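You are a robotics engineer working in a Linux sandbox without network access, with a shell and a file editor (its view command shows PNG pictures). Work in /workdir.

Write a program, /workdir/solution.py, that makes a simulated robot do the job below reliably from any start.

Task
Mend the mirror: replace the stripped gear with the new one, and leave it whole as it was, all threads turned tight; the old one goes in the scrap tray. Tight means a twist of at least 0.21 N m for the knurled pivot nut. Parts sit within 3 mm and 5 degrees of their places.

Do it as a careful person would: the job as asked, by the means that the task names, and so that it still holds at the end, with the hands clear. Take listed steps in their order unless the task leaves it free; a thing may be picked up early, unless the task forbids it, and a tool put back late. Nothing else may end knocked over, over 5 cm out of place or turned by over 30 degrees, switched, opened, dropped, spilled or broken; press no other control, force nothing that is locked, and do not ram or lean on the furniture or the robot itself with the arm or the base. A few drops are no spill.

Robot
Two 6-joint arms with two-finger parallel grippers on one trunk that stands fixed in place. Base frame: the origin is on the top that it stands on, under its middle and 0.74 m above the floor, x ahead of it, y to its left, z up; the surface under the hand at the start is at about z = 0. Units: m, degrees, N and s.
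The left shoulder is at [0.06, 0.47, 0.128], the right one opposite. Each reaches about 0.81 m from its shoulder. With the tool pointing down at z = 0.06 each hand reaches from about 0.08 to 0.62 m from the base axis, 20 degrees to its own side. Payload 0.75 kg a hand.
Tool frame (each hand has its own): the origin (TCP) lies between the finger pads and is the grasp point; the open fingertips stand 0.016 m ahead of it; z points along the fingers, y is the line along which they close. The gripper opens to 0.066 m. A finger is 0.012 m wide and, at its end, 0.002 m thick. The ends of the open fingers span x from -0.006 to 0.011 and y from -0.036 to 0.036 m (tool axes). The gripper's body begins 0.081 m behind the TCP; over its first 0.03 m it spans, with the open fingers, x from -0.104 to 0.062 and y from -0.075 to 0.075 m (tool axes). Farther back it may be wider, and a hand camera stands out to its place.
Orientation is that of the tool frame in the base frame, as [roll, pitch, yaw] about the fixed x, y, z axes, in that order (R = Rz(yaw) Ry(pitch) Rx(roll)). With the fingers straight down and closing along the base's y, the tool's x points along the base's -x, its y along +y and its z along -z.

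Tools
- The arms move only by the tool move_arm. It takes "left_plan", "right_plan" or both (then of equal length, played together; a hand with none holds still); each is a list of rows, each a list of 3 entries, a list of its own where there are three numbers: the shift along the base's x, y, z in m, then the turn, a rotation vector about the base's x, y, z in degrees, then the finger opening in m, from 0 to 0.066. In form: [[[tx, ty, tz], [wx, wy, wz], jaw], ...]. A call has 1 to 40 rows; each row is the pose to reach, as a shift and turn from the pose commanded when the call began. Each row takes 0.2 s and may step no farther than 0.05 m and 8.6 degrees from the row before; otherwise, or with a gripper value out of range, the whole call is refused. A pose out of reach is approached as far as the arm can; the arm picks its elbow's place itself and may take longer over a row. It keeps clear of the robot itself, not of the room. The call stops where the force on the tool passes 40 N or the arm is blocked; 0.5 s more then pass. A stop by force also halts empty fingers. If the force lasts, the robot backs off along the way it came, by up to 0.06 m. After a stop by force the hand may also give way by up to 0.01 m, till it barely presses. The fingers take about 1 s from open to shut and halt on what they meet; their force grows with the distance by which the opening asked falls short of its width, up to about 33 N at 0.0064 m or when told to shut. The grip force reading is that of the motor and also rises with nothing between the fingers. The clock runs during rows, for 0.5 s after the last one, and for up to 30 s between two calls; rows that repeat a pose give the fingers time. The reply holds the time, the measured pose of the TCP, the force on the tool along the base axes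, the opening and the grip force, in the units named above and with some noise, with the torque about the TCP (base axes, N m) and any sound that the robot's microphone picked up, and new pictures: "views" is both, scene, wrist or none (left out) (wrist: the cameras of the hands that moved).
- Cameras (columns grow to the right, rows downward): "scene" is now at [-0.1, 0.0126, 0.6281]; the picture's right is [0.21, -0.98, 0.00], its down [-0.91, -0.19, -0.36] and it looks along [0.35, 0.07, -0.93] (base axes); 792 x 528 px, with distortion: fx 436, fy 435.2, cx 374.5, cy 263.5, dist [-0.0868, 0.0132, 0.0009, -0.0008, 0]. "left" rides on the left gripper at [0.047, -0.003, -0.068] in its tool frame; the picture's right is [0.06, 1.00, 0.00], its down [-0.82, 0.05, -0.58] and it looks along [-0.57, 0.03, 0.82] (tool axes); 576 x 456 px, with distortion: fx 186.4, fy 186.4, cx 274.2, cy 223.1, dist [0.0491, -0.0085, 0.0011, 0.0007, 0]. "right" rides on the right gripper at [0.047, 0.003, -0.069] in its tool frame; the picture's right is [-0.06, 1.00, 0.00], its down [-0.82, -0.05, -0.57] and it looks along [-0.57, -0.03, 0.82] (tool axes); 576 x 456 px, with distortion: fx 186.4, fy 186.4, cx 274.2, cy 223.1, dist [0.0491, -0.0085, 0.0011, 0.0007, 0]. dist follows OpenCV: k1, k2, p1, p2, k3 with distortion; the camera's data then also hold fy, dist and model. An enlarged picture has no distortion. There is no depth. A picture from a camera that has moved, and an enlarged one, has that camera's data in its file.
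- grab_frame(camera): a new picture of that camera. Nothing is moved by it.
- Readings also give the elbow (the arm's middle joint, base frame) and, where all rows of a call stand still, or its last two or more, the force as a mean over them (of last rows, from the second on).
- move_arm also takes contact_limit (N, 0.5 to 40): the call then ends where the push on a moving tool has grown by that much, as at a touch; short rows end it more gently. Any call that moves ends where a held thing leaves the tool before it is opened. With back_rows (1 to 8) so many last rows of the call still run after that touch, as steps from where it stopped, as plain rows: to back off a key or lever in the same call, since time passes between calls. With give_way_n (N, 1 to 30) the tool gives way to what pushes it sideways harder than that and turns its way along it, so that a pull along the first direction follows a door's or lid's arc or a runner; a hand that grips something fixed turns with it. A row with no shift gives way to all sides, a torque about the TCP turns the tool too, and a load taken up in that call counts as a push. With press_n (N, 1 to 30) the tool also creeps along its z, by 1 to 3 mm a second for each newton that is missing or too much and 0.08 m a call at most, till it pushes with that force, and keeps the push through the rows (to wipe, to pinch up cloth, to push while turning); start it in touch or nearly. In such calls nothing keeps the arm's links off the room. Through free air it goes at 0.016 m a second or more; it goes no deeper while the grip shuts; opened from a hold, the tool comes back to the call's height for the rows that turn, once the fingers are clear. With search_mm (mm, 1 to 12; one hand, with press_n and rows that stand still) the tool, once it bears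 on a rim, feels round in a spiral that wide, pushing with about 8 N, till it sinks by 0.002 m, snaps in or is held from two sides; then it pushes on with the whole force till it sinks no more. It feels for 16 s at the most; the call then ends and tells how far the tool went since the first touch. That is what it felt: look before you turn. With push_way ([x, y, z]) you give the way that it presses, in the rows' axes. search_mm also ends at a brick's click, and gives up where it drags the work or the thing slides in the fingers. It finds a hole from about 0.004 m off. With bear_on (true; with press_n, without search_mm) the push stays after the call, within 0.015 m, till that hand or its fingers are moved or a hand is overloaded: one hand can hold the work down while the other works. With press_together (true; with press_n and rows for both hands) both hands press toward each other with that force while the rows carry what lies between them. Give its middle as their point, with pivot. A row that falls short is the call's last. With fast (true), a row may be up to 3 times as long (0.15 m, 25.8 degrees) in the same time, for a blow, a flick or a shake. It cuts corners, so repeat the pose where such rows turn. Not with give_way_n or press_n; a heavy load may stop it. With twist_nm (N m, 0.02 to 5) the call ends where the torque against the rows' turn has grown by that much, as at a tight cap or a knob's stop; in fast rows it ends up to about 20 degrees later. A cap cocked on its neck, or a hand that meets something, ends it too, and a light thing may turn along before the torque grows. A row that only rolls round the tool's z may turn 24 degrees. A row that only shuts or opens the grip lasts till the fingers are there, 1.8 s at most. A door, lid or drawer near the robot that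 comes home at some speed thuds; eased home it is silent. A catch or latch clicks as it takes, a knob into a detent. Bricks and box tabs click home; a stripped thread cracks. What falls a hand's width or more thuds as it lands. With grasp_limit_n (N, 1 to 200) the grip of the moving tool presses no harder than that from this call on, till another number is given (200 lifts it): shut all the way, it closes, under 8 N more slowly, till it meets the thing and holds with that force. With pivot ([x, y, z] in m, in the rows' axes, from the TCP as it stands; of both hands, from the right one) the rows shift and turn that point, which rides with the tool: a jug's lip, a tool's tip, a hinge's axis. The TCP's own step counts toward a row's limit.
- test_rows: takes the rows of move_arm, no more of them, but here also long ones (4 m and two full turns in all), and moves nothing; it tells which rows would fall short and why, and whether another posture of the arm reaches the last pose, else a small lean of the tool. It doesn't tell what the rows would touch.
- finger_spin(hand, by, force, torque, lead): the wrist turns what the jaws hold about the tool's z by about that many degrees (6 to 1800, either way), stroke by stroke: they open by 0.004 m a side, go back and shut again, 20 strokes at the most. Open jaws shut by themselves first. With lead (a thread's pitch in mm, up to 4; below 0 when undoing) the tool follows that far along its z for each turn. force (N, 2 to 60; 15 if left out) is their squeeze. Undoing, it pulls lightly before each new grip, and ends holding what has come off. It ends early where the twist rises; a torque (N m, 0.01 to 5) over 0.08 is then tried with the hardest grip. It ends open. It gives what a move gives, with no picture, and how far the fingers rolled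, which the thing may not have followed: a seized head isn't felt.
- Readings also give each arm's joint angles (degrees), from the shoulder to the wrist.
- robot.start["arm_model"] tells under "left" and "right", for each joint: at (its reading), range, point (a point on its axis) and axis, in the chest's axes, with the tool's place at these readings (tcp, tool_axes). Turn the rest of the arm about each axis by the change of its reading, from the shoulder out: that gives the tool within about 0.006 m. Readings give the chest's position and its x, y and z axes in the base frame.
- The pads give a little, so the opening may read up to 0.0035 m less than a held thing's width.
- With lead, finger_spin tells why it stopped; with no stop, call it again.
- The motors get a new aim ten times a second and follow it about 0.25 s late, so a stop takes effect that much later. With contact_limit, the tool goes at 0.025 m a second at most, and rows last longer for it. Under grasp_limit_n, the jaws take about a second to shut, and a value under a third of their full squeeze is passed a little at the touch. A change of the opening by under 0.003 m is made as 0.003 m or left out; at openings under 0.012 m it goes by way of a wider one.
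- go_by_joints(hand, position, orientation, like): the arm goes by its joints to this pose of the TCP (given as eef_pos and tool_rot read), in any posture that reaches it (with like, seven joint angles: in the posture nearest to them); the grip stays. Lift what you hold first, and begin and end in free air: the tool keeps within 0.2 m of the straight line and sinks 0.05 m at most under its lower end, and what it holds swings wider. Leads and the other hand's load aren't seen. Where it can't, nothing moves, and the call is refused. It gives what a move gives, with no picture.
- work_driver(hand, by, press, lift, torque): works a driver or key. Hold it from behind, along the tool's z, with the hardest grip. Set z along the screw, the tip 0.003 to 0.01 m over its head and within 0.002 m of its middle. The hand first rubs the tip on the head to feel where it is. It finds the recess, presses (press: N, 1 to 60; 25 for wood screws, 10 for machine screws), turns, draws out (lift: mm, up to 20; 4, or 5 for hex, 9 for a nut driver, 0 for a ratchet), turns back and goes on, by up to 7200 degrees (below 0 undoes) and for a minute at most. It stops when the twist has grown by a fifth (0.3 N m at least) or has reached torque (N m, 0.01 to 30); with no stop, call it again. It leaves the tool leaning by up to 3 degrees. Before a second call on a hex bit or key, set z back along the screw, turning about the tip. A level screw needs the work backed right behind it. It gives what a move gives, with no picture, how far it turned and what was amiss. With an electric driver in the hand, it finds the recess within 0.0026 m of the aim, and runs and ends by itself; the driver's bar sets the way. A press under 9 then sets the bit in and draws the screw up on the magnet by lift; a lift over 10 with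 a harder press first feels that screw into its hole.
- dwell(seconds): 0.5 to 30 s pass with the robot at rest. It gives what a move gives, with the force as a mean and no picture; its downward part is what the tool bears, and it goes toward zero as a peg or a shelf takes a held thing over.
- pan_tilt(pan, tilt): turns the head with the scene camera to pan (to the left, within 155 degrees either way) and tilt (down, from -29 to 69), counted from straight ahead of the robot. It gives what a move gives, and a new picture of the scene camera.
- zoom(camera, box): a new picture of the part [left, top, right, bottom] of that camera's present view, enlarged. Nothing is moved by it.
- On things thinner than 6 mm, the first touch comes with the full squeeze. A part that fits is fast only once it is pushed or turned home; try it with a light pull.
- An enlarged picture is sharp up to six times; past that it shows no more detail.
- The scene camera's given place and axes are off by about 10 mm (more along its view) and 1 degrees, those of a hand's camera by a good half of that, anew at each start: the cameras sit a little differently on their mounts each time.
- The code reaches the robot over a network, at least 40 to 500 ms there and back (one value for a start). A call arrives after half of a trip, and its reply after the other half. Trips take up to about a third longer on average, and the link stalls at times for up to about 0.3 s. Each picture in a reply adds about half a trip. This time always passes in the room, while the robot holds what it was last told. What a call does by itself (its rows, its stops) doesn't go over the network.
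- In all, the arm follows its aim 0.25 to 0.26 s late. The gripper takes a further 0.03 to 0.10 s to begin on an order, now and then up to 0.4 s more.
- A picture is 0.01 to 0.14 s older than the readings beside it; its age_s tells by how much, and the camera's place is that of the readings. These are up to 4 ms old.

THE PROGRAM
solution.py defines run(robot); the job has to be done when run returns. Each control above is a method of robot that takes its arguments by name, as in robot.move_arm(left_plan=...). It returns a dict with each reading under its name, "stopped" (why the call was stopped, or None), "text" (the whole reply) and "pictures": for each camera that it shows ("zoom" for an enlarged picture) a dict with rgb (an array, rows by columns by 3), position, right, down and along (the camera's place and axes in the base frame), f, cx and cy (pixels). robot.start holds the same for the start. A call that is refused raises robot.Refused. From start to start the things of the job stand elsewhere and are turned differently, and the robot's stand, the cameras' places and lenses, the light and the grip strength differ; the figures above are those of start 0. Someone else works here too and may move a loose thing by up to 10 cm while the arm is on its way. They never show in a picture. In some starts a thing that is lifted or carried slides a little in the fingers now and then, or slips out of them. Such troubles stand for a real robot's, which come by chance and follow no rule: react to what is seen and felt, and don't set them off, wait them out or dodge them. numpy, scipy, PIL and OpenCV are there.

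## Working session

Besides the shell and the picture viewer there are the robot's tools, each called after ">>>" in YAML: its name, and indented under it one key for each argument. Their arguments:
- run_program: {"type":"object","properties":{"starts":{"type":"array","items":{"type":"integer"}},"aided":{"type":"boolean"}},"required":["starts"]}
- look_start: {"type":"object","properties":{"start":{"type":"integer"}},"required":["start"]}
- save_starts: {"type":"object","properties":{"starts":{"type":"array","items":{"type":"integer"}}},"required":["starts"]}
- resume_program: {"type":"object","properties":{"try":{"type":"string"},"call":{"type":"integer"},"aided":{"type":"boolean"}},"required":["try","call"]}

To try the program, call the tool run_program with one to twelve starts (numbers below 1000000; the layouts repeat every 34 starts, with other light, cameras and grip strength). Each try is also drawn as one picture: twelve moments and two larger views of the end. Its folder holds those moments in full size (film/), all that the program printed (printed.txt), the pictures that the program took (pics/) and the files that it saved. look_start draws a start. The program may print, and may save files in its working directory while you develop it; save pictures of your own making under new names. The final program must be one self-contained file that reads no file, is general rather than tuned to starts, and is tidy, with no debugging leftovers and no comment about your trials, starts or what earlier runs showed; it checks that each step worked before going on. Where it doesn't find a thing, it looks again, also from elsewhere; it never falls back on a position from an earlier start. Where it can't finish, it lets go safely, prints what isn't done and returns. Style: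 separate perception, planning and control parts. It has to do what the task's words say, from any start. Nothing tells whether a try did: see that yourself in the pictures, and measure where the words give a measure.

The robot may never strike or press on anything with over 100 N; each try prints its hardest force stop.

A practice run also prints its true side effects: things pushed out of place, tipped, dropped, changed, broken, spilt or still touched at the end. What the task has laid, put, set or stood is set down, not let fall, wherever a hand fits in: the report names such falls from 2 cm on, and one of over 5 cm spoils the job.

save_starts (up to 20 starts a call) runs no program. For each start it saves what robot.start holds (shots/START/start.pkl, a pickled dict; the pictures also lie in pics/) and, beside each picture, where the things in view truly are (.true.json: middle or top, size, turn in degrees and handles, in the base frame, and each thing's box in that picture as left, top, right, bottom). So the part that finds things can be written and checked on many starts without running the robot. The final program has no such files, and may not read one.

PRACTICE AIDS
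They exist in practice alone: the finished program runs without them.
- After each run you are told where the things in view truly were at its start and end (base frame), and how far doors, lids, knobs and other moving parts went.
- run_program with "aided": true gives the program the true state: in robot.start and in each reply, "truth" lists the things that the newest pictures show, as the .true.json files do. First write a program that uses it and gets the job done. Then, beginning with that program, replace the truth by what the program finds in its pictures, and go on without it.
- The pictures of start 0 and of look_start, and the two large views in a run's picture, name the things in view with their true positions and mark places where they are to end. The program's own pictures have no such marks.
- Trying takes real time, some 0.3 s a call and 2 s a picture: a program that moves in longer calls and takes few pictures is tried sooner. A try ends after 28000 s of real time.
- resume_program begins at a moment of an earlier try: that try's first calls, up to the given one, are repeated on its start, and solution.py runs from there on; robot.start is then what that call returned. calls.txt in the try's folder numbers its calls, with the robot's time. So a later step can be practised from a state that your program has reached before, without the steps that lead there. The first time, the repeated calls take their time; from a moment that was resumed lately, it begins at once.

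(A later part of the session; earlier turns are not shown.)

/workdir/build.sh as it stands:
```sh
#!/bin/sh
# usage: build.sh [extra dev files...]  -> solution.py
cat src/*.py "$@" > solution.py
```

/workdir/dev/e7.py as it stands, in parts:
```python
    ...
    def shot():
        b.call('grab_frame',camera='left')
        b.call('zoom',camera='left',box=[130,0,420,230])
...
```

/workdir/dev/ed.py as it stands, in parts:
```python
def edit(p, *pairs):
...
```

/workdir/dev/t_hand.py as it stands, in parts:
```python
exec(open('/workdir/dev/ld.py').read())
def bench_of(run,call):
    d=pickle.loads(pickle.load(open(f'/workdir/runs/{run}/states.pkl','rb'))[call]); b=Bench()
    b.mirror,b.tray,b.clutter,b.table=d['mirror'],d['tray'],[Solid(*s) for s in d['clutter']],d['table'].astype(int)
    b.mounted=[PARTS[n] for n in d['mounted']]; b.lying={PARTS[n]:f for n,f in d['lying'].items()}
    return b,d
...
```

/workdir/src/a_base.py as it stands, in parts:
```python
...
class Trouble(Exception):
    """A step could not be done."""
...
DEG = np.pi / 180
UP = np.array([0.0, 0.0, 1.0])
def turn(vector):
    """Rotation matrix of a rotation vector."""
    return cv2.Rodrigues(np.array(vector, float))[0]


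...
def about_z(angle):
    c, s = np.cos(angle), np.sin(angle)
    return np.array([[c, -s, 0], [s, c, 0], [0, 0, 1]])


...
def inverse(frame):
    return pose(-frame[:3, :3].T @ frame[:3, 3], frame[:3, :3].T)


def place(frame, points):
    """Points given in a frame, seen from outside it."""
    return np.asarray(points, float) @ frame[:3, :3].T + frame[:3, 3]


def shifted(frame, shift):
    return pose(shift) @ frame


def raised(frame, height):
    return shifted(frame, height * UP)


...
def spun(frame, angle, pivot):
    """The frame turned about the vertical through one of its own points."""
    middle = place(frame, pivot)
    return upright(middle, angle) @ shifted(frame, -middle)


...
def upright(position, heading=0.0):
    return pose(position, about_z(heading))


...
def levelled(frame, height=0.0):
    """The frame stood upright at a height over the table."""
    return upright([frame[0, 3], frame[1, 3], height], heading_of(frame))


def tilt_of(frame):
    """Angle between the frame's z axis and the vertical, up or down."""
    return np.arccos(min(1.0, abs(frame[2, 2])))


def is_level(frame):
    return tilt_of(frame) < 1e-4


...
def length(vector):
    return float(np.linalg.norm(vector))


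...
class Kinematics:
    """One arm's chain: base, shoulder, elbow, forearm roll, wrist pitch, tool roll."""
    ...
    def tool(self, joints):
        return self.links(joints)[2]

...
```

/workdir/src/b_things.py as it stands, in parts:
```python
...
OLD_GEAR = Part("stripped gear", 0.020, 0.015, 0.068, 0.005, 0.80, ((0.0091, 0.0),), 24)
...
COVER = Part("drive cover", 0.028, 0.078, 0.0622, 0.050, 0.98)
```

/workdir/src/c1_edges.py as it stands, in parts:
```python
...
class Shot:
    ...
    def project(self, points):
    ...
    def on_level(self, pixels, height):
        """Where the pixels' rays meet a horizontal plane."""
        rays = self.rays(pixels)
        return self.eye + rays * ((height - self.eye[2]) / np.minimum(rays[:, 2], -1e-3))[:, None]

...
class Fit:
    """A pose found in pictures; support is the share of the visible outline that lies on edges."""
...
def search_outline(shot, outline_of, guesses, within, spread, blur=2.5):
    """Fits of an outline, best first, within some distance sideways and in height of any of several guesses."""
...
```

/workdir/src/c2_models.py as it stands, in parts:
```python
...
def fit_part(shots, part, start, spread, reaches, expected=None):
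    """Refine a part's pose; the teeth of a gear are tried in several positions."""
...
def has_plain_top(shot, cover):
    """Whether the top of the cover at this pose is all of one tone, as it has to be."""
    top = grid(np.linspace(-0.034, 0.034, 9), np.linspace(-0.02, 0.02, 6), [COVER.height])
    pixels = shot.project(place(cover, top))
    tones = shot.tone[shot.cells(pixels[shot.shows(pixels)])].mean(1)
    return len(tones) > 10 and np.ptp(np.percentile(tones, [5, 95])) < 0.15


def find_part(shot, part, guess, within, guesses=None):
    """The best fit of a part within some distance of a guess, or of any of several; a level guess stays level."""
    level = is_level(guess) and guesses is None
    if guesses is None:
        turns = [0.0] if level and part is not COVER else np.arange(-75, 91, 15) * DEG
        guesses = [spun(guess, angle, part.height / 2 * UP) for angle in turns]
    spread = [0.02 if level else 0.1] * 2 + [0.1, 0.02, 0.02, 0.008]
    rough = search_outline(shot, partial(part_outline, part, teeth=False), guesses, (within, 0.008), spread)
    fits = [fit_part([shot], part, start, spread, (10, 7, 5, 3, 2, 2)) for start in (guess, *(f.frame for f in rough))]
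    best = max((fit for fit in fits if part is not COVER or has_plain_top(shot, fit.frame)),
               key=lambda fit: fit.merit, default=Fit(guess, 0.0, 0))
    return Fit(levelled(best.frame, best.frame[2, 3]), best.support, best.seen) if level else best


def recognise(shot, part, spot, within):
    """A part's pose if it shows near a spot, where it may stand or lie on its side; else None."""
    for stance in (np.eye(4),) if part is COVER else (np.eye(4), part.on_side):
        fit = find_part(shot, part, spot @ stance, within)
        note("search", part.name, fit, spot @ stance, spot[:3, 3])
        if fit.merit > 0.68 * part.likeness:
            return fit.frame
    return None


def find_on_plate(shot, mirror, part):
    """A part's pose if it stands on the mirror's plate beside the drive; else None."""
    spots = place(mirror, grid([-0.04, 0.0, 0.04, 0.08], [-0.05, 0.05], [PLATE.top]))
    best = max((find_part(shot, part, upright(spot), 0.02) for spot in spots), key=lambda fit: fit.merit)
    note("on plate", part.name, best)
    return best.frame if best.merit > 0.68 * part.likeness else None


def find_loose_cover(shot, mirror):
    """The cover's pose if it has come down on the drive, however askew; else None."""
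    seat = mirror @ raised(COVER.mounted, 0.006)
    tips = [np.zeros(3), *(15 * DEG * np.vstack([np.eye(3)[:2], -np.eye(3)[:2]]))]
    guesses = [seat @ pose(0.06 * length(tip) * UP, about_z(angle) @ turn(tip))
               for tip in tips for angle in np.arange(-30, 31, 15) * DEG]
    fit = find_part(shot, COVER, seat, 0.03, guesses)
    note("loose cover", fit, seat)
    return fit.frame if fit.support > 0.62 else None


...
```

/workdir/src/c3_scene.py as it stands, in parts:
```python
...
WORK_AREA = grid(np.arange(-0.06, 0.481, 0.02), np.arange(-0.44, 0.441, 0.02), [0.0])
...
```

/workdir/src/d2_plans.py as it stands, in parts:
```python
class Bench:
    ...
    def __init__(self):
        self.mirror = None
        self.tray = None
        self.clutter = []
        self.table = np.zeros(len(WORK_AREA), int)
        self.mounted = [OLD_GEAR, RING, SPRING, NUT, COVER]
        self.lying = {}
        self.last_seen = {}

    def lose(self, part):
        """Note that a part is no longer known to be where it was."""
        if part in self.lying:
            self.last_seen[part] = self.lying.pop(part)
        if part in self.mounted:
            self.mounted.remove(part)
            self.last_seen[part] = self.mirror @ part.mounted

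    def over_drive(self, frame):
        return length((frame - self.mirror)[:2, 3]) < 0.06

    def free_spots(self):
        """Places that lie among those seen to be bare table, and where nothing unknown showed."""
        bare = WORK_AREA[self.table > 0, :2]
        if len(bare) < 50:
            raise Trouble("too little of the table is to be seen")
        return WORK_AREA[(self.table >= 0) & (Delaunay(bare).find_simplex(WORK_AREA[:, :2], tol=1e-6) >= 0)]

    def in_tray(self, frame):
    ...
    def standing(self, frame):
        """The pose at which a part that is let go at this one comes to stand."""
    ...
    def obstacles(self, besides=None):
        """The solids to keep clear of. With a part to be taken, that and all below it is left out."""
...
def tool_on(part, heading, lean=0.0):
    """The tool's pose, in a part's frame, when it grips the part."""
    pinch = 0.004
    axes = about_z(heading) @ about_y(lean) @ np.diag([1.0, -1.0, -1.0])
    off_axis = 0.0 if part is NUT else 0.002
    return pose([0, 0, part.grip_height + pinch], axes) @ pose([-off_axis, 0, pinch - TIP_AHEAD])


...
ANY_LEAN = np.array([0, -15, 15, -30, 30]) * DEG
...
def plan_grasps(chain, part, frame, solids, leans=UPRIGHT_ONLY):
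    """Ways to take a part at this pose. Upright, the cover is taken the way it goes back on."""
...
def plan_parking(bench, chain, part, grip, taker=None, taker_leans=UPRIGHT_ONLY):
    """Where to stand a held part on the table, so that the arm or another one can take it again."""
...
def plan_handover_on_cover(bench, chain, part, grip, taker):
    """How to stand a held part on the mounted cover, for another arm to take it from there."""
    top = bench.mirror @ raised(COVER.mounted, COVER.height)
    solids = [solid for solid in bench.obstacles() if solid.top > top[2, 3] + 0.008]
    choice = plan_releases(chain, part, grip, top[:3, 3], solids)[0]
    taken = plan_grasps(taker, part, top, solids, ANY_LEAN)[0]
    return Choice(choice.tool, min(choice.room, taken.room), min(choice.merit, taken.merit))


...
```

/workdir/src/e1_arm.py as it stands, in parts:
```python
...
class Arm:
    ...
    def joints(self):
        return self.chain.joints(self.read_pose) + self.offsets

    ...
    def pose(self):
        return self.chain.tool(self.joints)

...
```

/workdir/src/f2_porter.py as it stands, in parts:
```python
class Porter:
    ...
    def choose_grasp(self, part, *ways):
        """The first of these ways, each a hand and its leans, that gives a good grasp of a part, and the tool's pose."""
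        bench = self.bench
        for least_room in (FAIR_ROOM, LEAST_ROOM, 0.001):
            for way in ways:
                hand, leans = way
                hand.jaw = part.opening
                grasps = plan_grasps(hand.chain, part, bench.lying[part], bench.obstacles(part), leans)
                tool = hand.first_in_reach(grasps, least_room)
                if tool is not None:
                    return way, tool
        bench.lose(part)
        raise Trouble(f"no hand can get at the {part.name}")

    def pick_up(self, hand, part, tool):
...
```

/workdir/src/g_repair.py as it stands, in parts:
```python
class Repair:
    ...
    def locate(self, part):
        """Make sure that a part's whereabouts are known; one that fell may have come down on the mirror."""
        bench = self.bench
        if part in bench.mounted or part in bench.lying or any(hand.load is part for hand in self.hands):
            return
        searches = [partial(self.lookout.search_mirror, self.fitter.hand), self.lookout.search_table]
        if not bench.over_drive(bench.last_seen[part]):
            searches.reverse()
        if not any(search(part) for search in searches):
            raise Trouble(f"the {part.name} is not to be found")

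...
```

```bash
cd /workdir && cat dev/t_pics.py; for s in 14 18 19 12 16 17 37 11 52; do grep -A22 "TIPPED" runs/027_start$s/notes.txt | grep "TIPPED\|search\|FELL" | sed "s/^/$s /" | cut -c1-190; grep "\] find pivot" runs/027_start$s/notes.txt | sed "s/^/$s /"| cut -c1-150; done | head -90
```

```text
from ld import *
ims=[];labels=[]
for a in sys.argv[1:]:
    run,calls=a.split(':'); S=by_call(run)
    for c in map(int,calls.split(',')):
        if c in S: ims.append(cv2.resize(canvas(S[c]),None,fx=.7,fy=.7,interpolation=cv2.INTER_AREA)); labels.append('%s %d'%(run[-7:],c))
sheet(ims,4,labels=labels)
14 [190] TIPPED pivot spring
14 [193] search pivot spring 0.49/146 [ 0.   0.  -0.1] deg [  1.3  -0.1 -21.3] mm [ 0.2545 -0.2793  0.    ]
14 [193] search pivot spring 0.82/124 [ 0.9 -0.7  5.7] deg [  2.3  -0.4 -18.4] mm [ 0.2545 -0.2793  0.    ]
14 [193] FELL pivot spring true [-0.173 -0.093  0.01 ] size [0.028, 0.028, 0.024] found [-0.175 -0.092 -0.007]
14 [172] find pivot spring 0.93/143 [0. 0. 0.] deg [-1.1 -1.4  1.8] mm
14 [174] find pivot spring 0.88/140 [0. 0. 0.] deg [0.2 0.9 0.8] mm
14 [347] find pivot spring 0.00/155 [0. 0. 0.] deg [0. 0. 0.] mm
14 [357] find pivot spring 0.78/124 [ 0.4  0.8 -0.3] deg [-12.5  18.6  11.2] mm
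14 [359] find pivot spring 0.76/123 [1.4 2.9 0.4] deg [  2.9  -0.6 -13.7] mm
14 [383] find pivot spring 0.92/146 [0. 0. 0.] deg [-10.6 -21.7  -0.9] mm
14 [385] find pivot spring 0.83/151 [0.  0.  0.1] deg [0.8 0.8 0.9] mm
14 [423] find pivot nut 0.72/198 [0. 0. 0.] deg [-0.2 -0.1  0.7] mm
14 [425] find pivot nut 0.68/198 [ 0.  0. -0.] deg [-0.   0.2  0.5] mm
14 [437] find pivot nut 0.75/198 [ 0.  0. -0.] deg [ 0.1 -0.6  1.2] mm
14 [439] find pivot nut 0.69/199 [0. 0. 0.] deg [0.6 0.3 0.1] mm
18 [173] TIPPED pivot spring
18 [176] search pivot spring 0.58/153 [0. 0. 0.] deg [-3.2  0.2 -8.2] mm [0.1255 0.2831 0.    ]
18 [176] search pivot spring 0.71/156 [ -0.5   1.1 -46.9] deg [  2.9  -8.6 -11. ] mm [0.1255 0.2831 0.    ]
18 [176] FELL pivot spring true [-0.18  -0.014  0.011] size [0.028, 0.028, 0.024] found [-0.182 -0.017  0.   ]
18 [152] find pivot spring 0.91/154 [0.  0.  0.2] deg [ 4.4  1.7 -0.2] mm
18 [154] find pivot spring 0.66/153 [0. 0. 0.] deg [-0.2 -2.3  0.9] mm
18 [313] find pivot spring 0.73/96 [0.  0.8 1.2] deg [ 4.6 -2.9 -1.3] mm
18 [315] find pivot spring 0.72/123 [-0.   0.1 -0.2] deg [-0.2 -0.1  1.5] mm
18 [338] find pivot spring 0.92/151 [ 0.  0. -0.] deg [-13.6   8.4  -0.9] mm
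18 [340] find pivot spring 0.95/151 [ 0.  0. -0.] deg [ 0.7 -1.7  0.3] mm
18 [376] find pivot nut 0.86/199 [0. 0. 0.] deg [0.4 1.9 2.7] mm
18 [378] find pivot nut 0.74/199 [0. 0. 0.] deg [-0.2 -1.4 -1.5] mm
19 [163] TIPPED pivot spring
19 [166] search pivot spring 0.49/149 [0. 0. 0.] deg [  3.2   0.8 -20.8] mm [ 0.3222 -0.4298  0.    ]
19 [166] search pivot spring 0.76/124 [ 0.8 -1.5  2.3] deg [  1.6  -0.2 -15.1] mm [ 0.3222 -0.4298  0.    ]
19 [166] FELL pivot spring true [-0.173 -0.14   0.01 ] size [0.028, 0.028, 0.024] found [-0.175 -0.147 -0.004]
19 [181] FELL thrust ring true [0.004 0.011 0.086] size [0.036, 0.036, 0.01] found post
19 [145] find pivot spring 0.81/108 [ 0.  0. -0.] deg [-2.   0.6  2.2] mm
19 [147] find pivot spring 0.88/106 [0. 0. 0.] deg [ 1.  -0.5  1.6] mm
19 [316] find pivot spring 0.77/123 [-0.7  1.2  0.3] deg [ 0.8 -0.7 10.4] mm
19 [318] find pivot spring 0.69/123 [-0.9  1.5 -0.2] deg [-0.1  0.6 -5.4] mm
19 [338] find pivot spring 0.45/151 [0.  0.  0.2] deg [ -6.7  17.8 -15. ] mm
19 [346] find pivot spring 0.74/124 [ 0.   0.3 -0.2] deg [ 1.3  0.1 -8.3] mm
19 [348] find pivot spring 0.68/123 [ 0.   1.3 -0.1] deg [ 0.1 -2.3 -0.6] mm
19 [376] find pivot spring 0.13/145 [0.  0.  0.1] deg [-20.  -28.9 -16.5] mm
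19 [385] find pivot spring 0.86/150 [0. 0. 0.] deg [-10.5  15.4  -1.7] mm
19 [387] find pivot spring 0.63/151 [ 0.   0.  -0.3] deg [ 2.1 -0.4  1.5] mm
19 [427] find pivot nut 0.71/198 [ 0.  0. -0.] deg [-1.3 -0.8  3.3] mm
19 [429] find pivot nut 0.69/199 [0. 0. 0.] deg [ 0.9  0.5 -0.1] mm
19 [443] find pivot nut 0.73/198 [ 0.  0. -0.] deg [1.1 2.2 2.9] mm
19 [445] find pivot nut 0.76/198 [ 0.  0. -0.] deg [1.3 0.4 0.2] mm
12 [146] TIPPED pivot nut
12 [149] search pivot nut 0.35/198 [0. 0. 0.] deg [-0.8  1.7  0. ] mm [0.2796 0.2519 0.    ]
12 [149] search pivot nut 0.73/203 [ 0.1 -0.1 85.7] deg [ 9.3 -5.8  7.2] mm [0.2796 0.2519 0.    ]
12 [149] FELL pivot nut true [-0.056  0.142  0.014] size [0.032, 0.032, 0.014] found [-0.05   0.143  0.022]
12 [190] TIPPED pivot spring
12 [193] search pivot spring 0.58/144 [ 0.  0. -0.] deg [-0.5  0.3  1.2] mm [0.2521 0.3523 0.    ]
12 [193] search pivot spring 0.81/124 [  1.1   1.  -48.8] deg [ -7.9  -8.1 -11.5] mm [0.2521 0.3523 0.    ]
12 [193] FELL pivot spring true [-0.159  0.11   0.011] size [0.028, 0.028, 0.024] found [-0.15   0.115  0.   ]
12 [128] find pivot nut 0.84/167 [ 0.  0. -0.] deg [0.1 0.2 7.9] mm
12 [130] find pivot nut 0.82/157 [ 0.  0. -0.] deg [-0.3 -0.2 -0.8] mm
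12 [173] find pivot spring 0.95/108 [ 0.   0.  -0.1] deg [-1.8 -3.2  3.3] mm
12 [175] find pivot spring 0.99/106 [ 0.  0. -0.] deg [3.  1.3 0.9] mm
12 [365] find pivot spring 0.65/155 [-0.4 -0.1 -0.9] deg [ 3.2 -1.7 11.4] mm
12 [367] find pivot spring 0.72/153 [1.5 0.4 0.4] deg [1.6 0.2 0.9] mm
12 [387] find pivot spring 0.96/148 [0. 0. 0.] deg [-1.7  8.8  0.9] mm
12 [389] find pivot spring 0.87/150 [ 0.  0. -0.] deg [ 1.5 -0.1  1.1] mm
12 [430] find pivot nut 0.77/113 [0.  0.  0.1] deg [3.8 1.5 1.5] mm
12 [432] find pivot nut 0.71/112 [0.4 0.1 0.4] deg [ 1.2 -1.1 -6.2] mm
12 [453] find pivot nut 0.82/198 [0. 0. 0.] deg [-1.  -0.8  4.3] mm
12 [455] find pivot nut 0.62/197 [ 0.   0.  -0.1] deg [ 1.   0.6 -0.1] mm
16 [141] TIPPED pivot nut
16 [144] search pivot nut 0.33/196 [0. 0. 0.] deg [0.1 0.1 1.3] mm [ 0.2903 -0.3348  0.    ]
16 [144] search pivot nut 0.81/113 [-0.2 -2.4 73.9] deg [-0.5 -6.5 -7.4] mm [ 0.2903 -0.3348  0.    ]
16 [144] FELL pivot nut true [-0.18  -0.077  0.013] size [0.032, 0.032, 0.014] found [-0.18  -0.077  0.006]
16 [122] find pivot nut 0.92/152 [0. 0. 0.] deg [-0.9 -3.7  4. ] mm
16 [124] find pivot nut 0.70/154 [ 0.  0. -0.] deg [ 0.5  2.  -1.6] mm
16 [316] find pivot spring 0.95/150 [0. 0. 0.] deg [-0.7 -1.   0.2] mm
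16 [318] find pivot spring 0.81/150 [ 0.  0. -0.] deg [0.2 1.5 0.7] mm
16 [354] find pivot nut 0.76/202 [-1.8  2.   0.3] deg [0.4 2.3 8.1] mm
16 [356] find pivot nut 0.64/198 [-0.1  0.2  0.2] deg [ 1.1  0.3 -0.3] mm
16 [378] find pivot nut 0.83/195 [ 0.   0.  -0.1] deg [-2.6 -1.3  2.4] mm
16 [380] find pivot nut 0.71/198 [ 0.  0. -0.] deg [ 0.5  0.8 -0.8] mm
17 [311] find pivot spring 0.85/150 [0. 0. 0.] deg [ 1.  -1.4 -1.4] mm
17 [313] find pivot spring 0.78/150 [ 0.   0.  -0.1] deg [-0.9  0.9  1.7] mm
17 [352] find pivot nut 0.73/197 [0. 0. 0.] deg [-0.  -1.9  1.5] mm
17 [354] find pivot nut 0.68/198 [ 0.  0. -0.] deg [ 0.1  1.7 -0.3] mm
37 [164] TIPPED pivot spring
37 [167] search pivot spring 0.49/148 [ 0.  0. -0.] deg [-1.2 -1.9  3.3] mm [0.2692 0.2949 0.    ]
37 [167] search pivot spring 0.76/156 [ 6.1 -0.8 84.2] deg [-15.9   1.5 -17.1] mm [0.2692 0.2949 0.    ]
37 [167] FELL pivot spring true [-0.187  0.132  0.011] size [0.028, 0.028, 0.024] found [-0.188  0.132 -0.007]
37 [146] find pivot spring 0.94/115 [ 0.  0. -0.] deg [-2.3 -0.2  1.8] mm
37 [148] find pivot spring 0.89/112 [ 0.  0. -0.] deg [ 0.9 -0.4  0.5] mm
37 [338] find pivot spring 0.59/155 [-0.8 -0.3 -1.7] deg [ 2.6 -2.1 14.2] mm
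37 [340] find pivot spring 0.67/153 [-1.2 -0.8  0.7] deg [-0.6  0.   1.9] mm
```

```bash
cd /workdir && cat dev/ed.py && cat > /tmp/e.py <<'E'
import sys; sys.path.insert(0,'/workdir/dev')
from ed import edit
edit('src/c2_models.py',
(('def find_part(shot, part, guess, within, guesses=None):','def recognise('),
'''def best_fit(fits, guess):
    return max(fits, key=lambda fit: fit.merit, default=Fit(guess, 0.0, 0))


def fits_near(shot, part, guesses, within, tilt):
    """Fits of a part within some distance of any of several guesses, which may be tilted by some angle."""
    spread = [tilt, tilt, 0.1, 0.02, 0.02, 0.008]
    rough = search_outline(shot, partial(part_outline, part, teeth=False), guesses, (within, 0.008), spread)
    starts = [guesses[0], *(fit.frame for fit in rough)]
    fits = [fit_part([shot], part, start, spread, (10, 7, 5, 3, 2, 2)) for start in starts]
    return [fit for fit in fits if part is not COVER or has_plain_top(shot, fit.frame)]


def find_part(shot, part, guess, within):
    """The best fit of a part near a guess, which also tells how and at what height it rests."""
    level, middle = is_level(guess), part.height / 2 * UP
    turns = [0.0] if level and part is not COVER else sorted(np.arange(-75, 91, 15) * DEG, key=abs)
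    tilt = 0.1 if part is COVER and not level else 0.02
    fits = fits_near(shot, part, [spun(guess, angle, middle) for angle in turns], within, tilt)
    height, lowest = place(guess, middle)[2], -0.009 if level else -0.022
    best = best_fit([fit for fit in fits if lowest < place(fit.frame, middle)[2] - height < 0.013], guess)
    if level:
        best.frame = levelled(best.frame, best.frame[2, 3])
    elif part is not COVER:
        # From the side, a part's size tells its distance badly; the surface under it tells more.
        seen = place(best.frame, middle)
        best.frame = shifted(best.frame, shot.on_level(shot.project(seen), height)[0] - seen)
    return best


'''),
('''    best = max((find_part(shot, part, upright(spot), 0.02) for spot in spots), key=lambda fit: fit.merit)
''','''    best = best_fit([find_part(shot, part, upright(spot), 0.02) for spot in spots], mirror)
'''),
('''    guesses = [seat @ pose(0.06 * length(tip) * UP, about_z(angle) @ turn(tip))
               for tip in tips for angle in np.arange(-30, 31, 15) * DEG]
    fit = find_part(shot, COVER, seat, 0.03, guesses)
''','''    guesses = [seat @ pose(0.06 * length(tip) * UP, about_z(angle) @ turn(tip))
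               for tip in tips for angle in np.array([0, -15, 15, -30, 30]) * DEG]
    fit = best_fit(fits_near(shot, COVER, guesses, 0.03, 0.1), seat)
'''))
edit('src/d2_plans.py',
('''        self.last_seen = {}
''','''        self.last_seen = {}
        self.shunned = []
'''),
('''        return WORK_AREA[(self.table >= 0) & (Delaunay(bare).find_simplex(WORK_AREA[:, :2], tol=1e-6) >= 0)]
''','''        free = (self.table >= 0) & (Delaunay(bare).find_simplex(WORK_AREA[:, :2], tol=1e-6) >= 0)
        for spot in self.shunned:
            free &= np.linalg.norm(WORK_AREA - spot, axis=1) > 0.05
        return WORK_AREA[free]
'''),
('''    top = bench.mirror @ raised(COVER.mounted, COVER.height)
''','''    top = bench.standing(bench.mirror @ COVER.mounted)
'''))
edit('src/f2_porter.py',
('''        bench.lose(part)
        raise Trouble(f"no hand can get at the {part.name}")
''','''        bench.shunned.append(bench.lying[part][:3, 3])
        bench.lose(part)
        raise Trouble(f"no hand can get at the {part.name}")
'''))
edit('src/g_repair.py',
('''        if not bench.over_drive(bench.last_seen[part]):
''','''        off_post = (bench.last_seen[part] - bench.mirror)[:3, 3]
        if length(off_post[:2]) > 0.06 + 0.6 * off_post[2]:
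'''))
E
python3 /tmp/e.py && grep -n "def find_part" -A3 src/c2_models.py && cat > /tmp/t.py <<'E'
exec(open('/workdir/dev/t_hand.py').read().split("if __name__")[0])
for run,call in (('027_start18',558),('027_start52',478),('027_start9',503)):
    b,d=bench_of(run,call); L,R=Kinematics(1),Kinematics(-1); grip=inverse(tool_on(OLD_GEAR,0.)); b.lying.clear()
    c=plan_handover_on_cover(b,L,OLD_GEAR,grip,R); p=plan_parking(b,L,OLD_GEAR,grip,R,ANY_LEAN)
    top=b.standing(b.mirror@COVER.mounted); g=plan_grasps(R,OLD_GEAR,top,[s for s in b.obstacles() if s.top>.148],ANY_LEAN)[0]
    print(run,'cover',c.room,'table',p.room,p.tool[:3,3],'taker',np.degrees(R.joints(g.tool)).round(),np.degrees(tilt_of(g.tool)).round())
E
python3 /tmp/t.py
```

```text
def edit(p, *pairs):
    p='/workdir/'+p; s=open(p).read()
    for a,b in pairs:
        if isinstance(a,tuple):
            i=s.index(a[0]); j=s.index(a[1],i) if a[1] else len(s); s=s[:i]+b+s[j:]
        else:
            assert a in s,(p,a); s=s.replace(a,b)
    open(p,'w').write(s)
89:def find_part(shot, part, guess, within):
90-    """The best fit of a part near a guess, which also tells how and at what height it rests."""
91-    level, middle = is_level(guess), part.height / 2 * UP
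92-    turns = [0.0] if level and part is not COVER else sorted(np.arange(-75, 91, 15) * DEG, key=abs)
027_start18 cover 0.028441994569036694 table -0.0004600828977412777 [0.019  0.1217 0.021 ] taker [ 80.  33.  56.   6.  77. -24.] 15.0
027_start52 cover 0.028313678577036167 table -0.0004600828977412777 [0.019  0.1217 0.021 ] taker [ 80.  33.  56.   6.  78. -25.] 15.0
027_start9 cover 0.015306831818980675 table 0.006160836037941243 [-0.0617  0.139   0.021 ] taker [ 81.  33.  56.   7.  78. -26.] 15.0
```

```bash
cd /workdir && ./build.sh dev/rec.py && python3 -c "import ast;ast.parse(open('solution.py').read())" && python3 dev/mock.py 9 18 12
```

```text
9 OK  [0.14 0.1 ] tray [ 0.33 -0.06] gear [-0.14  0.07] calls 180 rows 1070 room -0 put on the new gea stroke 220 32s 
18 OK  [0.14 0.1 ] tray [ 0.3  -0.07] gear [-0.26  0.05] calls 181 rows 1166 room -0 put on the new gea stroke 220 41s 
12 OK  [0.14 0.2 ] tray [0.41 0.01] gear [ 0.05 -0.09] calls 181 rows 1114 room -0 take off the strip stroke 220 19s 
```

>>> run_program:
  starts: [43,86,44,35,36,38,39,40,41,47,49,46]

```text
start 43: the program ran to its end; ended at 775 s after 537 calls; force stops 0; side effects: none; picture: runs/028_start43/film.png
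truly, at the start (base frame, m): new gear middle [0.202, 0.24, 0.008], turned -84.0 degrees; drive cover middle [0.135, 0.085, 0.101], turned -90.0 degrees; scrap top [0.077, -0.231, 0.004], turned -97.0 degrees; leaflet middle [0.368, 0.119, 0.133], turned -89.0 degrees; parts box middle [0.635, -0.43, 0.035], turned -85.0 degrees
truly, at the end (base frame, m): new gear middle [0.135, 0.1, 0.076], turned -63.0 degrees; drive cover middle [0.135, 0.085, 0.101], turned -90.0 degrees; stripped gear middle [0.066, -0.234, 0.012], turned 158.0 degrees; scrap top [0.077, -0.231, 0.004], turned -97.0 degrees; scrap tray middle [0.077, -0.231, 0.014], turned -97.0 degrees; leaflet middle [0.368, 0.119, 0.133], turned -89.0 degrees
The mirror is mended, and the stripped gear lies in the scrap tray.

start 86: the program ran to its end; ended at 933 s after 503 calls; force stops 0; side effects: none; picture: runs/028_start86/film.png
truly, at the start (base frame, m): new gear middle [0.18, 0.366, 0.008], turned -35.0 degrees; drive cover middle [0.135, 0.085, 0.101], turned -90.0 degrees; scrap top [0.061, -0.199, 0.004], turned -108.0 degrees; leaflet middle [0.357, 0.126, 0.133], turned -83.0 degrees; paint tin middle [0.645, 0.62, 0.03], turned -84.0 degrees; parts box middle [0.635, -0.43, 0.035], turned -85.0 degrees
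truly, at the end (base frame, m): drive cover middle [0.135, 0.085, 0.101], turned -90.0 degrees; stripped gear middle [0.055, -0.211, 0.012], turned 11.0 degrees; scrap top [0.061, -0.199, 0.004], turned -108.0 degrees; leaflet middle [0.357, 0.126, 0.133], turned -83.0 degrees; scrap tray middle [0.061, -0.199, 0.014], turned -108.0 degrees; parts box middle [0.635, -0.43, 0.035], turned -85.0 degrees
The mirror is mended, and the stripped gear lies in the scrap tray.

start 44: the program ran to its end; ended at 792 s after 539 calls; force stops 0; side effects: none; picture: runs/028_start44/film.png
truly, at the start (base frame, m): new gear middle [0.05, -0.22, 0.008], turned 73.0 degrees; drive cover middle [0.115, -0.035, 0.101], turned 90.0 degrees; scrap top [0.228, 0.267, 0.004], turned 109.0 degrees; scrap tray middle [0.228, 0.267, 0.014], turned 109.0 degrees
truly, at the end (base frame, m): drive cover middle [0.115, -0.035, 0.101], turned 90.0 degrees; stripped gear middle [0.223, 0.266, 0.012], turned 131.0 degrees; scrap top [0.228, 0.267, 0.004], turned 109.0 degrees; scrap tray middle [0.228, 0.267, 0.014], turned 109.0 degrees
put on the thrust ring [237] TROUBLE the thrust ring is not where it was
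The mirror is mended, and the stripped gear lies in the scrap tray.

start 35: the program ran to its end; ended at 810 s after 508 calls; force stops 0; side effects: none; picture: runs/028_start35/film.png
truly, at the start (base frame, m): new gear middle [0.274, 0.071, 0.008], turned -25.0 degrees; drive cover middle [0.135, 0.085, 0.101], turned -90.0 degrees; scrap top [0.121, -0.213, 0.004], turned -113.0 degrees; leaflet middle [0.509, 0.172, 0.133], turned -74.0 degrees; scrap tray middle [0.121, -0.213, 0.014], turned -113.0 degrees
truly, at the end (base frame, m): new gear middle [0.135, 0.1, 0.076], turned -50.0 degrees; drive cover middle [0.135, 0.085, 0.101], turned -90.0 degrees; stripped gear middle [0.101, -0.253, 0.012], turned -169.0 degrees; scrap top [0.119, -0.218, 0.004], turned -113.0 degrees; scrap tray middle [0.119, -0.218, 0.014], turned -113.0 degrees; leaflet middle [0.509, 0.172, 0.133], turned -74.0 degrees; parts box middle [0.635, -0.43, 0.035], turned -85.0 degrees
The mirror is mended, and the stripped gear lies in the scrap tray.

start 36: the program ran to its end; ended at 761 s after 531 calls; force stops 0; side effects: none; picture: runs/028_start36/film.png
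truly, at the start (base frame, m): new gear middle [0.051, 0.201, 0.008], turned 133.0 degrees; drive cover middle [0.135, -0.015, 0.101], turned -90.0 degrees; scrap top [0.244, -0.322, 0.004], turned -59.0 degrees; leaflet middle [0.36, 0.06, 0.133], turned -75.0 degrees; scrap tray middle [0.244, -0.322, 0.014], turned -59.0 degrees
truly, at the end (base frame, m): drive cover middle [0.135, -0.015, 0.101], turned -90.0 degrees; stripped gear middle [0.248, -0.316, 0.012], turned 68.0 degrees; scrap top [0.244, -0.322, 0.004], turned -59.0 degrees; scrap tray middle [0.244, -0.322, 0.014], turned -59.0 degrees; parts box middle [0.635, -0.53, 0.035], turned -85.0 degrees
The mirror is mended, and the stripped gear lies in the scrap tray.

start 38: the program ran to its end; ended at 720 s after 496 calls; force stops 0; side effects: none; picture: runs/028_start38/film.png
truly, at the start (base frame, m): new gear middle [0.036, 0.257, 0.008], turned -169.0 degrees; drive cover middle [0.135, 0.085, 0.101], turned -90.0 degrees; scrap top [0.042, -0.235, 0.004], turned -127.0 degrees; parts box middle [0.635, -0.43, 0.035], turned -85.0 degrees
truly, at the end (base frame, m): drive cover middle [0.135, 0.085, 0.101], turned -90.0 degrees; stripped gear middle [0.039, -0.244, 0.012], turned 41.0 degrees; scrap top [0.042, -0.235, 0.004], turned -127.0 degrees; scrap tray middle [0.042, -0.235, 0.014], turned -127.0 degrees; parts box middle [0.635, -0.43, 0.035], turned -85.0 degrees
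The mirror is mended, and the stripped gear lies in the scrap tray.

start 39: the program ran to its end; ended at 757 s after 509 calls; force stops 0; side effects: none; picture: runs/028_start39/film.png
truly, at the start (base frame, m): new gear middle [0.135, -0.347, 0.008], turned 78.0 degrees; drive cover middle [0.165, -0.135, 0.101], turned 90.0 degrees; scrap top [0.111, 0.131, 0.004], turned 118.0 degrees
truly, at the end (base frame, m): drive cover middle [0.165, -0.135, 0.101], turned 90.0 degrees; stripped gear middle [0.094, 0.16, 0.012], turned 132.0 degrees; scrap top [0.111, 0.131, 0.004], turned 118.0 degrees; scrap tray middle [0.111, 0.131, 0.014], turned 118.0 degrees
put on the drive cover [420] TROUBLE the drive cover is not where it was
The mirror is mended, and the stripped gear lies in the scrap tray.

start 40: the program ran to its end; ended at 1185 s after 802 calls; force stops 8, the hardest at 44 N; side effects: none; picture: runs/028_start40/film.png
truly, at the start (base frame, m): new gear middle [0.092, -0.332, 0.008], turned -130.0 degrees; drive cover middle [0.165, -0.085, 0.101], turned 90.0 degrees; scrap top [0.191, 0.214, 0.004], turned 119.0 degrees; scrap tray middle [0.191, 0.214, 0.014], turned 119.0 degrees
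truly, at the end (base frame, m): 
put on the pivot spring [311] TROUBLE the pivot spring is not where it was
put on the drive cover [479] TROUBLE the drive cover slipped from the fingers
put on the drive cover [513] TROUBLE the drive cover sat askew in the fingers
put on the drive cover [588] TROUBLE the drive cover does not go down the post
put on the drive cover [650] TROUBLE the drive cover does not go down the post
put on the drive cover [714] TROUBLE the drive cover does not go down the post
put on the drive cover [787] TROUBLE the drive cover does not go down the post
Stopped: the drive cover does not go down the post. Not done: put on the drive cover; lay the stripped gear in the scrap tray; clear the hands.

start 41: the program ran to its end; ended at 719 s after 527 calls; force stops 0; side effects: none; picture: runs/028_start41/film.png
truly, at the start (base frame, m): new gear middle [0.022, 0.25, 0.008], turned 7.0 degrees; drive cover middle [0.135, 0.085, 0.101], turned -90.0 degrees; scrap top [0.008, -0.208, 0.004], turned -93.0 degrees; leaflet middle [0.451, 0.155, 0.133], turned -102.0 degrees; parts box middle [0.635, -0.43, 0.035], turned -85.0 degrees
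truly, at the end (base frame, m): drive cover middle [0.135, 0.085, 0.101], turned -90.0 degrees; stripped gear middle [-0.004, -0.207, 0.012], turned -49.0 degrees; scrap top [0.008, -0.208, 0.004], turned -93.0 degrees; leaflet middle [0.451, 0.155, 0.133], turned -102.0 degrees; scrap tray middle [0.008, -0.208, 0.014], turned -93.0 degrees
take off the thrust ring [145] TROUBLE the thrust ring slipped from the fingers
lay the stripped gear in the scrap tray [490] TROUBLE the stripped gear is not where it was
The mirror is mended, and the stripped gear lies in the scrap tray.

start 47: the program ran to its end; ended at 788 s after 491 calls; force stops 0; side effects: none; picture: runs/028_start47/film.png
truly, at the start (base frame, m): new gear middle [0.072, 0.251, 0.008], turned -59.0 degrees; drive cover middle [0.135, 0.085, 0.101], turned -90.0 degrees; scrap top [0.127, -0.229, 0.004], turned -115.0 degrees; paint tin middle [0.645, 0.62, 0.03], turned -84.0 degrees; scrap tray middle [0.127, -0.229, 0.014], turned -115.0 degrees; parts box middle [0.635, -0.43, 0.035], turned -85.0 degrees
truly, at the end (base frame, m): drive cover middle [0.135, 0.085, 0.101], turned -90.0 degrees; stripped gear middle [0.136, -0.259, 0.012], turned -169.0 degrees; scrap top [0.127, -0.228, 0.004], turned -115.0 degrees; scrap tray middle [0.127, -0.228, 0.014], turned -115.0 degrees
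The mirror is mended, and the stripped gear lies in the scrap tray.

start 49: the program ran to its end; ended at 742 s after 515 calls; force stops 0; side effects: none; picture: runs/028_start49/film.png
truly, at the start (base frame, m): new gear middle [0.201, 0.241, 0.008], turned 35.0 degrees; drive cover middle [0.135, -0.015, 0.101], turned -90.0 degrees; scrap top [0.068, -0.271, 0.004], turned -107.0 degrees; leaflet middle [0.428, -0.083, 0.133], turned -74.0 degrees; scrap tray middle [0.068, -0.271, 0.014], turned -107.0 degrees
truly, at the end (base frame, m): new gear middle [0.135, 0.0, 0.076], turned 55.0 degrees; thrust ring middle [0.135, 0.0, 0.088], turned -75.0 degrees; knurled pivot nut middle [0.135, 0.0, 0.124], turned 91.0 degrees; drive cover middle [0.135, -0.015, 0.101], turned -90.0 degrees; stripped gear middle [0.055, -0.273, 0.012], turned -68.0 degrees; scrap top [0.068, -0.271, 0.004], turned -107.0 degrees; scrap tray middle [0.068, -0.271, 0.014], turned -107.0 degrees; parts box middle [0.635, -0.53, 0.035], turned -85.0 degrees
put on the new gear [188] TROUBLE the new gear is not where it was
The mirror is mended, and the stripped gear lies in the scrap tray.

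start 46: the program ran to its end; ended at 335 s after 212 calls; force stops 0; side effects: none; picture: runs/028_start46/film.png
truly, at the start (base frame, m): new gear middle [0.046, 0.147, 0.008], turned -4.0 degrees; drive cover middle [0.135, 0.185, 0.101], turned -90.0 degrees; scrap top [0.141, -0.206, 0.004], turned -101.0 degrees; leaflet middle [0.467, 0.255, 0.133], turned -75.0 degrees; scrap tray middle [0.141, -0.206, 0.014], turned -101.0 degrees
truly, at the end (base frame, m): new gear middle [0.039, 0.24, 0.008], turned -5.0 degrees; thrust ring middle [0.256, 0.165, 0.005], turned -16.0 degrees; pivot spring middle [0.229, 0.365, 0.012], turned -31.0 degrees; knurled pivot nut middle [0.275, 0.263, 0.007], turned -140.0 degrees; drive cover middle [-0.029, 0.236, 0.039], turned -106.0 degrees; stripped gear middle [0.278, 0.004, 0.008], turned -1.0 degrees; scrap top [0.141, -0.206, 0.004], turned -101.0 degrees; leaflet middle [0.467, 0.255, 0.133], turned -75.0 degrees; scrap tray middle [0.141, -0.206, 0.014], turned -101.0 degrees
put on the new gear [184] TROUBLE the new gear is not where it was
put on the new gear [191] TROUBLE the hand has no room at the new gear
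put on the new gear [193] TROUBLE no hand can get at the new gear
put on the new gear [200] TROUBLE the hand has no room at the new gear
put on the new gear [202] TROUBLE no hand can get at the new gear
put on the new gear [209] TROUBLE the hand has no room at the new gear
Stopped: the hand has no room at the new gear. Not done: put on the new gear; put on the thrust ring; put on the pivot spring; put on the pivot nut; put on the drive cover; lay the stripped gear in the scrap tray; clear the hands.
```

```bash
cd /workdir; sed -n '/== put on the drive cover/,$p' runs/028_start40/notes.txt | cut -c1-200 | head -130
```

```text
== put on the drive cover call 466 t 723.9
[468] find drive cover 1.00/124 [ 0.   0.  -0.1] deg [ 1.3 -0.7 -0.2] mm
[470] find drive cover 1.00/124 [0.  0.  0.1] deg [-0.4  0.3  0.3] mm
[477] load drive cover 1.00/96 [-0.3  0.5  0.2] deg [ 0.1  0.2 -0.3] mm
[478] STOP stopped in row 7 (right hand): the held thing left the tool; the commanded pose is now the measured one
[478] SOUND thud
[479] TROUBLE the drive cover slipped from the fingers
[483] loose cover 0.00/0 [0. 0. 0.] deg [0. 0. 0.] mm
[486] search drive cover 0.97/192 [  0.    0.  -23.1] deg [-1.3  8.5 -1.3] mm [ 0.0554 -0.1046  0.    ]
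[489] find drive cover 0.97/124 [0.  0.  0.1] deg [ 0.7  4.  -5.3] mm
[491] find drive cover 0.94/124 [ 0.  0. -0.] deg [-0.7 -0.6  3.3] mm
[497] load drive cover 0.94/96 [0.3 0.9 0.4] deg [ 0.4 -0.2 -2.1] mm
[499] load drive cover 0.75/96 [-0.1  0.9 -0.5] deg [ 1.  -0.1 -0.6] mm
[499] square [ 0.4 -1.9  0. ] deg [-0.3 -0.1 -2.9] mm
[500] spot tray 0.9522
[502] load drive cover 0.82/96 [ 0.2 -0.9  0. ] deg [-1.1  0.3  0.6] mm
[505] feel 33.5000 -0.9000 2.9000
[506] feel 31.0000 0.3000 1.8000
[507] feel 28.4000 -1.1000 3.0000
[508] feel 25.8000 -1.2000 -0.9000
[509] feel 23.2000 0.8000 3.4000
[510] feel 20.6000 2.8000 10.2000
[510] rest drive cover -0.0005
[513] TROUBLE the drive cover sat askew in the fingers
[517] find drive cover 1.00/124 [ 0.   0.  -0.1] deg [ 1.3 -3.3 -0.3] mm
[519] find drive cover 1.00/124 [0. 0. 0.] deg [-0.3 -0.1  0.5] mm
[524] load drive cover 1.00/98 [0.1 0.4 0.2] deg [-0.3 -0.2 -0.5] mm
[526] load drive cover 0.93/98 [0.1 0.  0. ] deg [ 0.  -0.1  0. ] mm
[526] square [ 0.2 -0.4  0. ] deg [-0.2  0.   0.4] mm
[527] STOP stopped in row 7 (right hand): the force on the tool passed its limit at 42 N (the readings are from after the stop); the commanded pose is now the me
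[528] STOP stopped in row 6 (right hand): the force on the tool passed its limit at 40 N (the readings are from after the stop); the commanded pose is now the me
[529] feel 70.0000 9.3000 -1.6000
[530] feel 67.4000 11.1000 12.1000
[530] fed 68.6000 12.1000 [ 2.  -0.7 -0.1] deg [ 2.4  3.1 -0. ] mm
[536] feel 80.5000 2.5000 3.5000
[537] feel 77.9000 3.3000 4.1000
[538] feel 75.3000 5.0000 7.7000
[539] feel 72.7000 7.1000 10.3000
[540] feel 70.1000 8.9000 15.7000
[540] fed 69.1000 15.7000 [ 1.5 -0.4  0.3] deg [ 2.3  2.5 -0. ] mm
[546] feel 81.1000 0.6000 3.3000
[547] feel 78.5000 3.0000 8.5000
[548] feel 76.0000 4.5000 11.8000
[549] feel 73.5000 6.4000 15.2000
[550] feel 70.9000 8.6000 16.0000
[551] feel 68.4000 10.7000 14.7000
[552] feel 65.9000 13.0000 19.3000
[552] fed 68.8000 19.3000 [ 2.1 -0.6  0.2] deg [-1.9  2.7 -0. ] mm
[556] feel 80.1000 0.9000 3.2000
[557] feel 77.6000 2.5000 11.2000
[558] feel 75.0000 4.7000 12.4000
[559] feel 72.4000 6.4000 16.1000
[560] feel 69.8000 8.6000 16.3000
[561] feel 67.2000 10.9000 19.3000
[561] fed 68.2000 19.3000 [ 2.  -0.4  0.1] deg [ 1.   4.4 -0. ] mm
[567] feel 79.5000 2.4000 5.0000
[568] feel 76.9000 4.7000 13.6000
[569] feel 74.4000 6.8000 11.6000
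[570] feel 71.8000 8.9000 12.3000
[571] feel 69.2000 11.2000 18.0000
[572] feel 66.7000 13.4000 19.0000
[572] fed 70.1000 19.0000 [ 2.2 -0.6  0.2] deg [-1.1 -0.6  0. ] mm
[576] feel 81.2000 0.8000 3.0000
[577] feel 78.7000 2.5000 5.6000
[578] feel 76.1000 4.0000 12.1000
[579] feel 73.6000 6.1000 14.2000
[580] feel 71.0000 8.2000 16.5000
[580] fed 69.3000 16.5000 [ 1.4 -0.3  0.1] deg [-1.5  2.3  0. ] mm
[586] feel 80.9000 1.6000 3.9000
[587] feel 78.3000 2.9000 8.3000
[588] feel 75.8000 5.3000 14.6000
[588] fed 71.1000 14.6000 [ 0.9 -0.2  0. ] deg [ 1.1 -1.   0. ] mm
[588] TROUBLE the drive cover does not go down the post
[592] load drive cover 0.31/77 [ 0.  -7.   0.7] deg [4.3 0.1 6.6] mm
[592] square [ 0.2 -0.4  0. ] deg [-0.2  0.   0.4] mm
[593] STOP stopped in row 7 (right hand): the force on the tool passed its limit at 41 N (the readings are from after the stop); the commanded pose is now the me
[594] STOP stopped in row 5 (right hand): the force on the tool passed its limit at 40 N (the readings are from after the stop); the commanded pose is now the me
[595] feel 68.3000 9.9000 1.5000
[596] feel 65.8000 12.4000 16.1000
[596] fed 68.2000 16.1000 [ 2.2 -0.3  0.1] deg [-2.   4.8 -0. ] mm
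[600] feel 80.1000 2.3000 2.2000
[601] feel 77.5000 4.6000 5.6000
[602] feel 74.9000 5.7000 11.6000
[603] feel 72.3000 7.2000 12.7000
[604] feel 69.8000 9.3000 14.9000
[604] fed 69.1000 14.9000 [ 1.7 -0.3  0.1] deg [ 1.7  2.8 -0. ] mm
[610] feel 80.4000 1.1000 4.7000
[611] feel 77.8000 2.7000 10.8000
[612] feel 75.2000 4.4000 14.5000
[613] feel 72.6000 6.7000 14.8000
[614] feel 70.0000 8.6000 18.4000
[614] fed 68.6000 18.4000 [ 1.8 -0.4  0.3] deg [-2.5  3.5 -0. ] mm
[616] feel 79.1000 1.9000 6.1000
[617] feel 76.5000 3.1000 12.1000
[618] feel 74.0000 5.5000 15.1000
[619] feel 71.4000 7.4000 13.4000
[620] feel 68.9000 9.8000 15.3000
[621] feel 66.3000 11.1000 19.3000
[622] feel 63.8000 13.5000 20.7000
[622] fed 67.3000 20.7000 [ 2.3 -0.5  0. ] deg [ 1.   5.4 -0. ] mm
[627] feel 79.7000 2.7000 6.1000
[628] feel 77.1000 4.8000 13.3000
[629] feel 74.5000 6.4000 15.0000
[630] feel 72.0000 7.8000 15.3000
[631] feel 69.4000 10.2000 21.1000
[631] fed 69.6000 21.1000 [ 2.  -0.5  0.3] deg [-1.3  0.5  0. ] mm
[637] feel 81.8000 1.3000 2.5000
[638] feel 79.3000 2.6000 1.8000
[639] feel 76.7000 2.7000 5.4000
[640] feel 74.2000 4.7000 10.6000
[641] feel 71.6000 6.4000 16.6000
[641] fed 68.0000 16.6000 [ 1.2 -0.1 -0. ] deg [-0.9  4.2 -0. ] mm
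[645] feel 79.4000 2.4000 4.6000
[646] feel 76.9000 3.6000 13.7000
[647] feel 74.3000 5.6000 13.2000
[648] feel 71.7000 8.0000 16.4000
[649] feel 69.2000 9.8000 17.3000
[650] feel 66.6000 12.2000 19.2000
[650] fed 68.8000 19.2000 [ 1.9 -0.2  0. ] deg [1.3 1.6 0. ] mm
[650] TROUBLE the drive cover does not go down the post
[654] load drive cover 0.30/73 [-0.  -9.6  0.8] deg [ 6.4 -0.1  3.8] mm
[654] square [ 0.2 -0.4  0. ] deg [-0.2  0.   0.4] mm
[655] STOP stopped in row 7 (right hand): the force on the tool passed its limit at 42 N (the readings are from after the stop); the commanded pose is now the me
[656] STOP stopped in row 6 (right hand): the force on the tool passed its limit at 40 N (the readings are from after the stop); the commanded pose is now the me
[657] feel 66.6000 10.6000 0.6000
[658] feel 64.1000 13.2000 13.9000
[658] fed 67.3000 13.9000 [ 2.4 -0.2  0.2] deg [-1.3  4.9 -0. ] mm
[664] feel 79.1000 2.4000 6.4000
[665] feel 76.5000 3.8000 14.6000
[666] feel 74.0000 5.9000 12.7000
```

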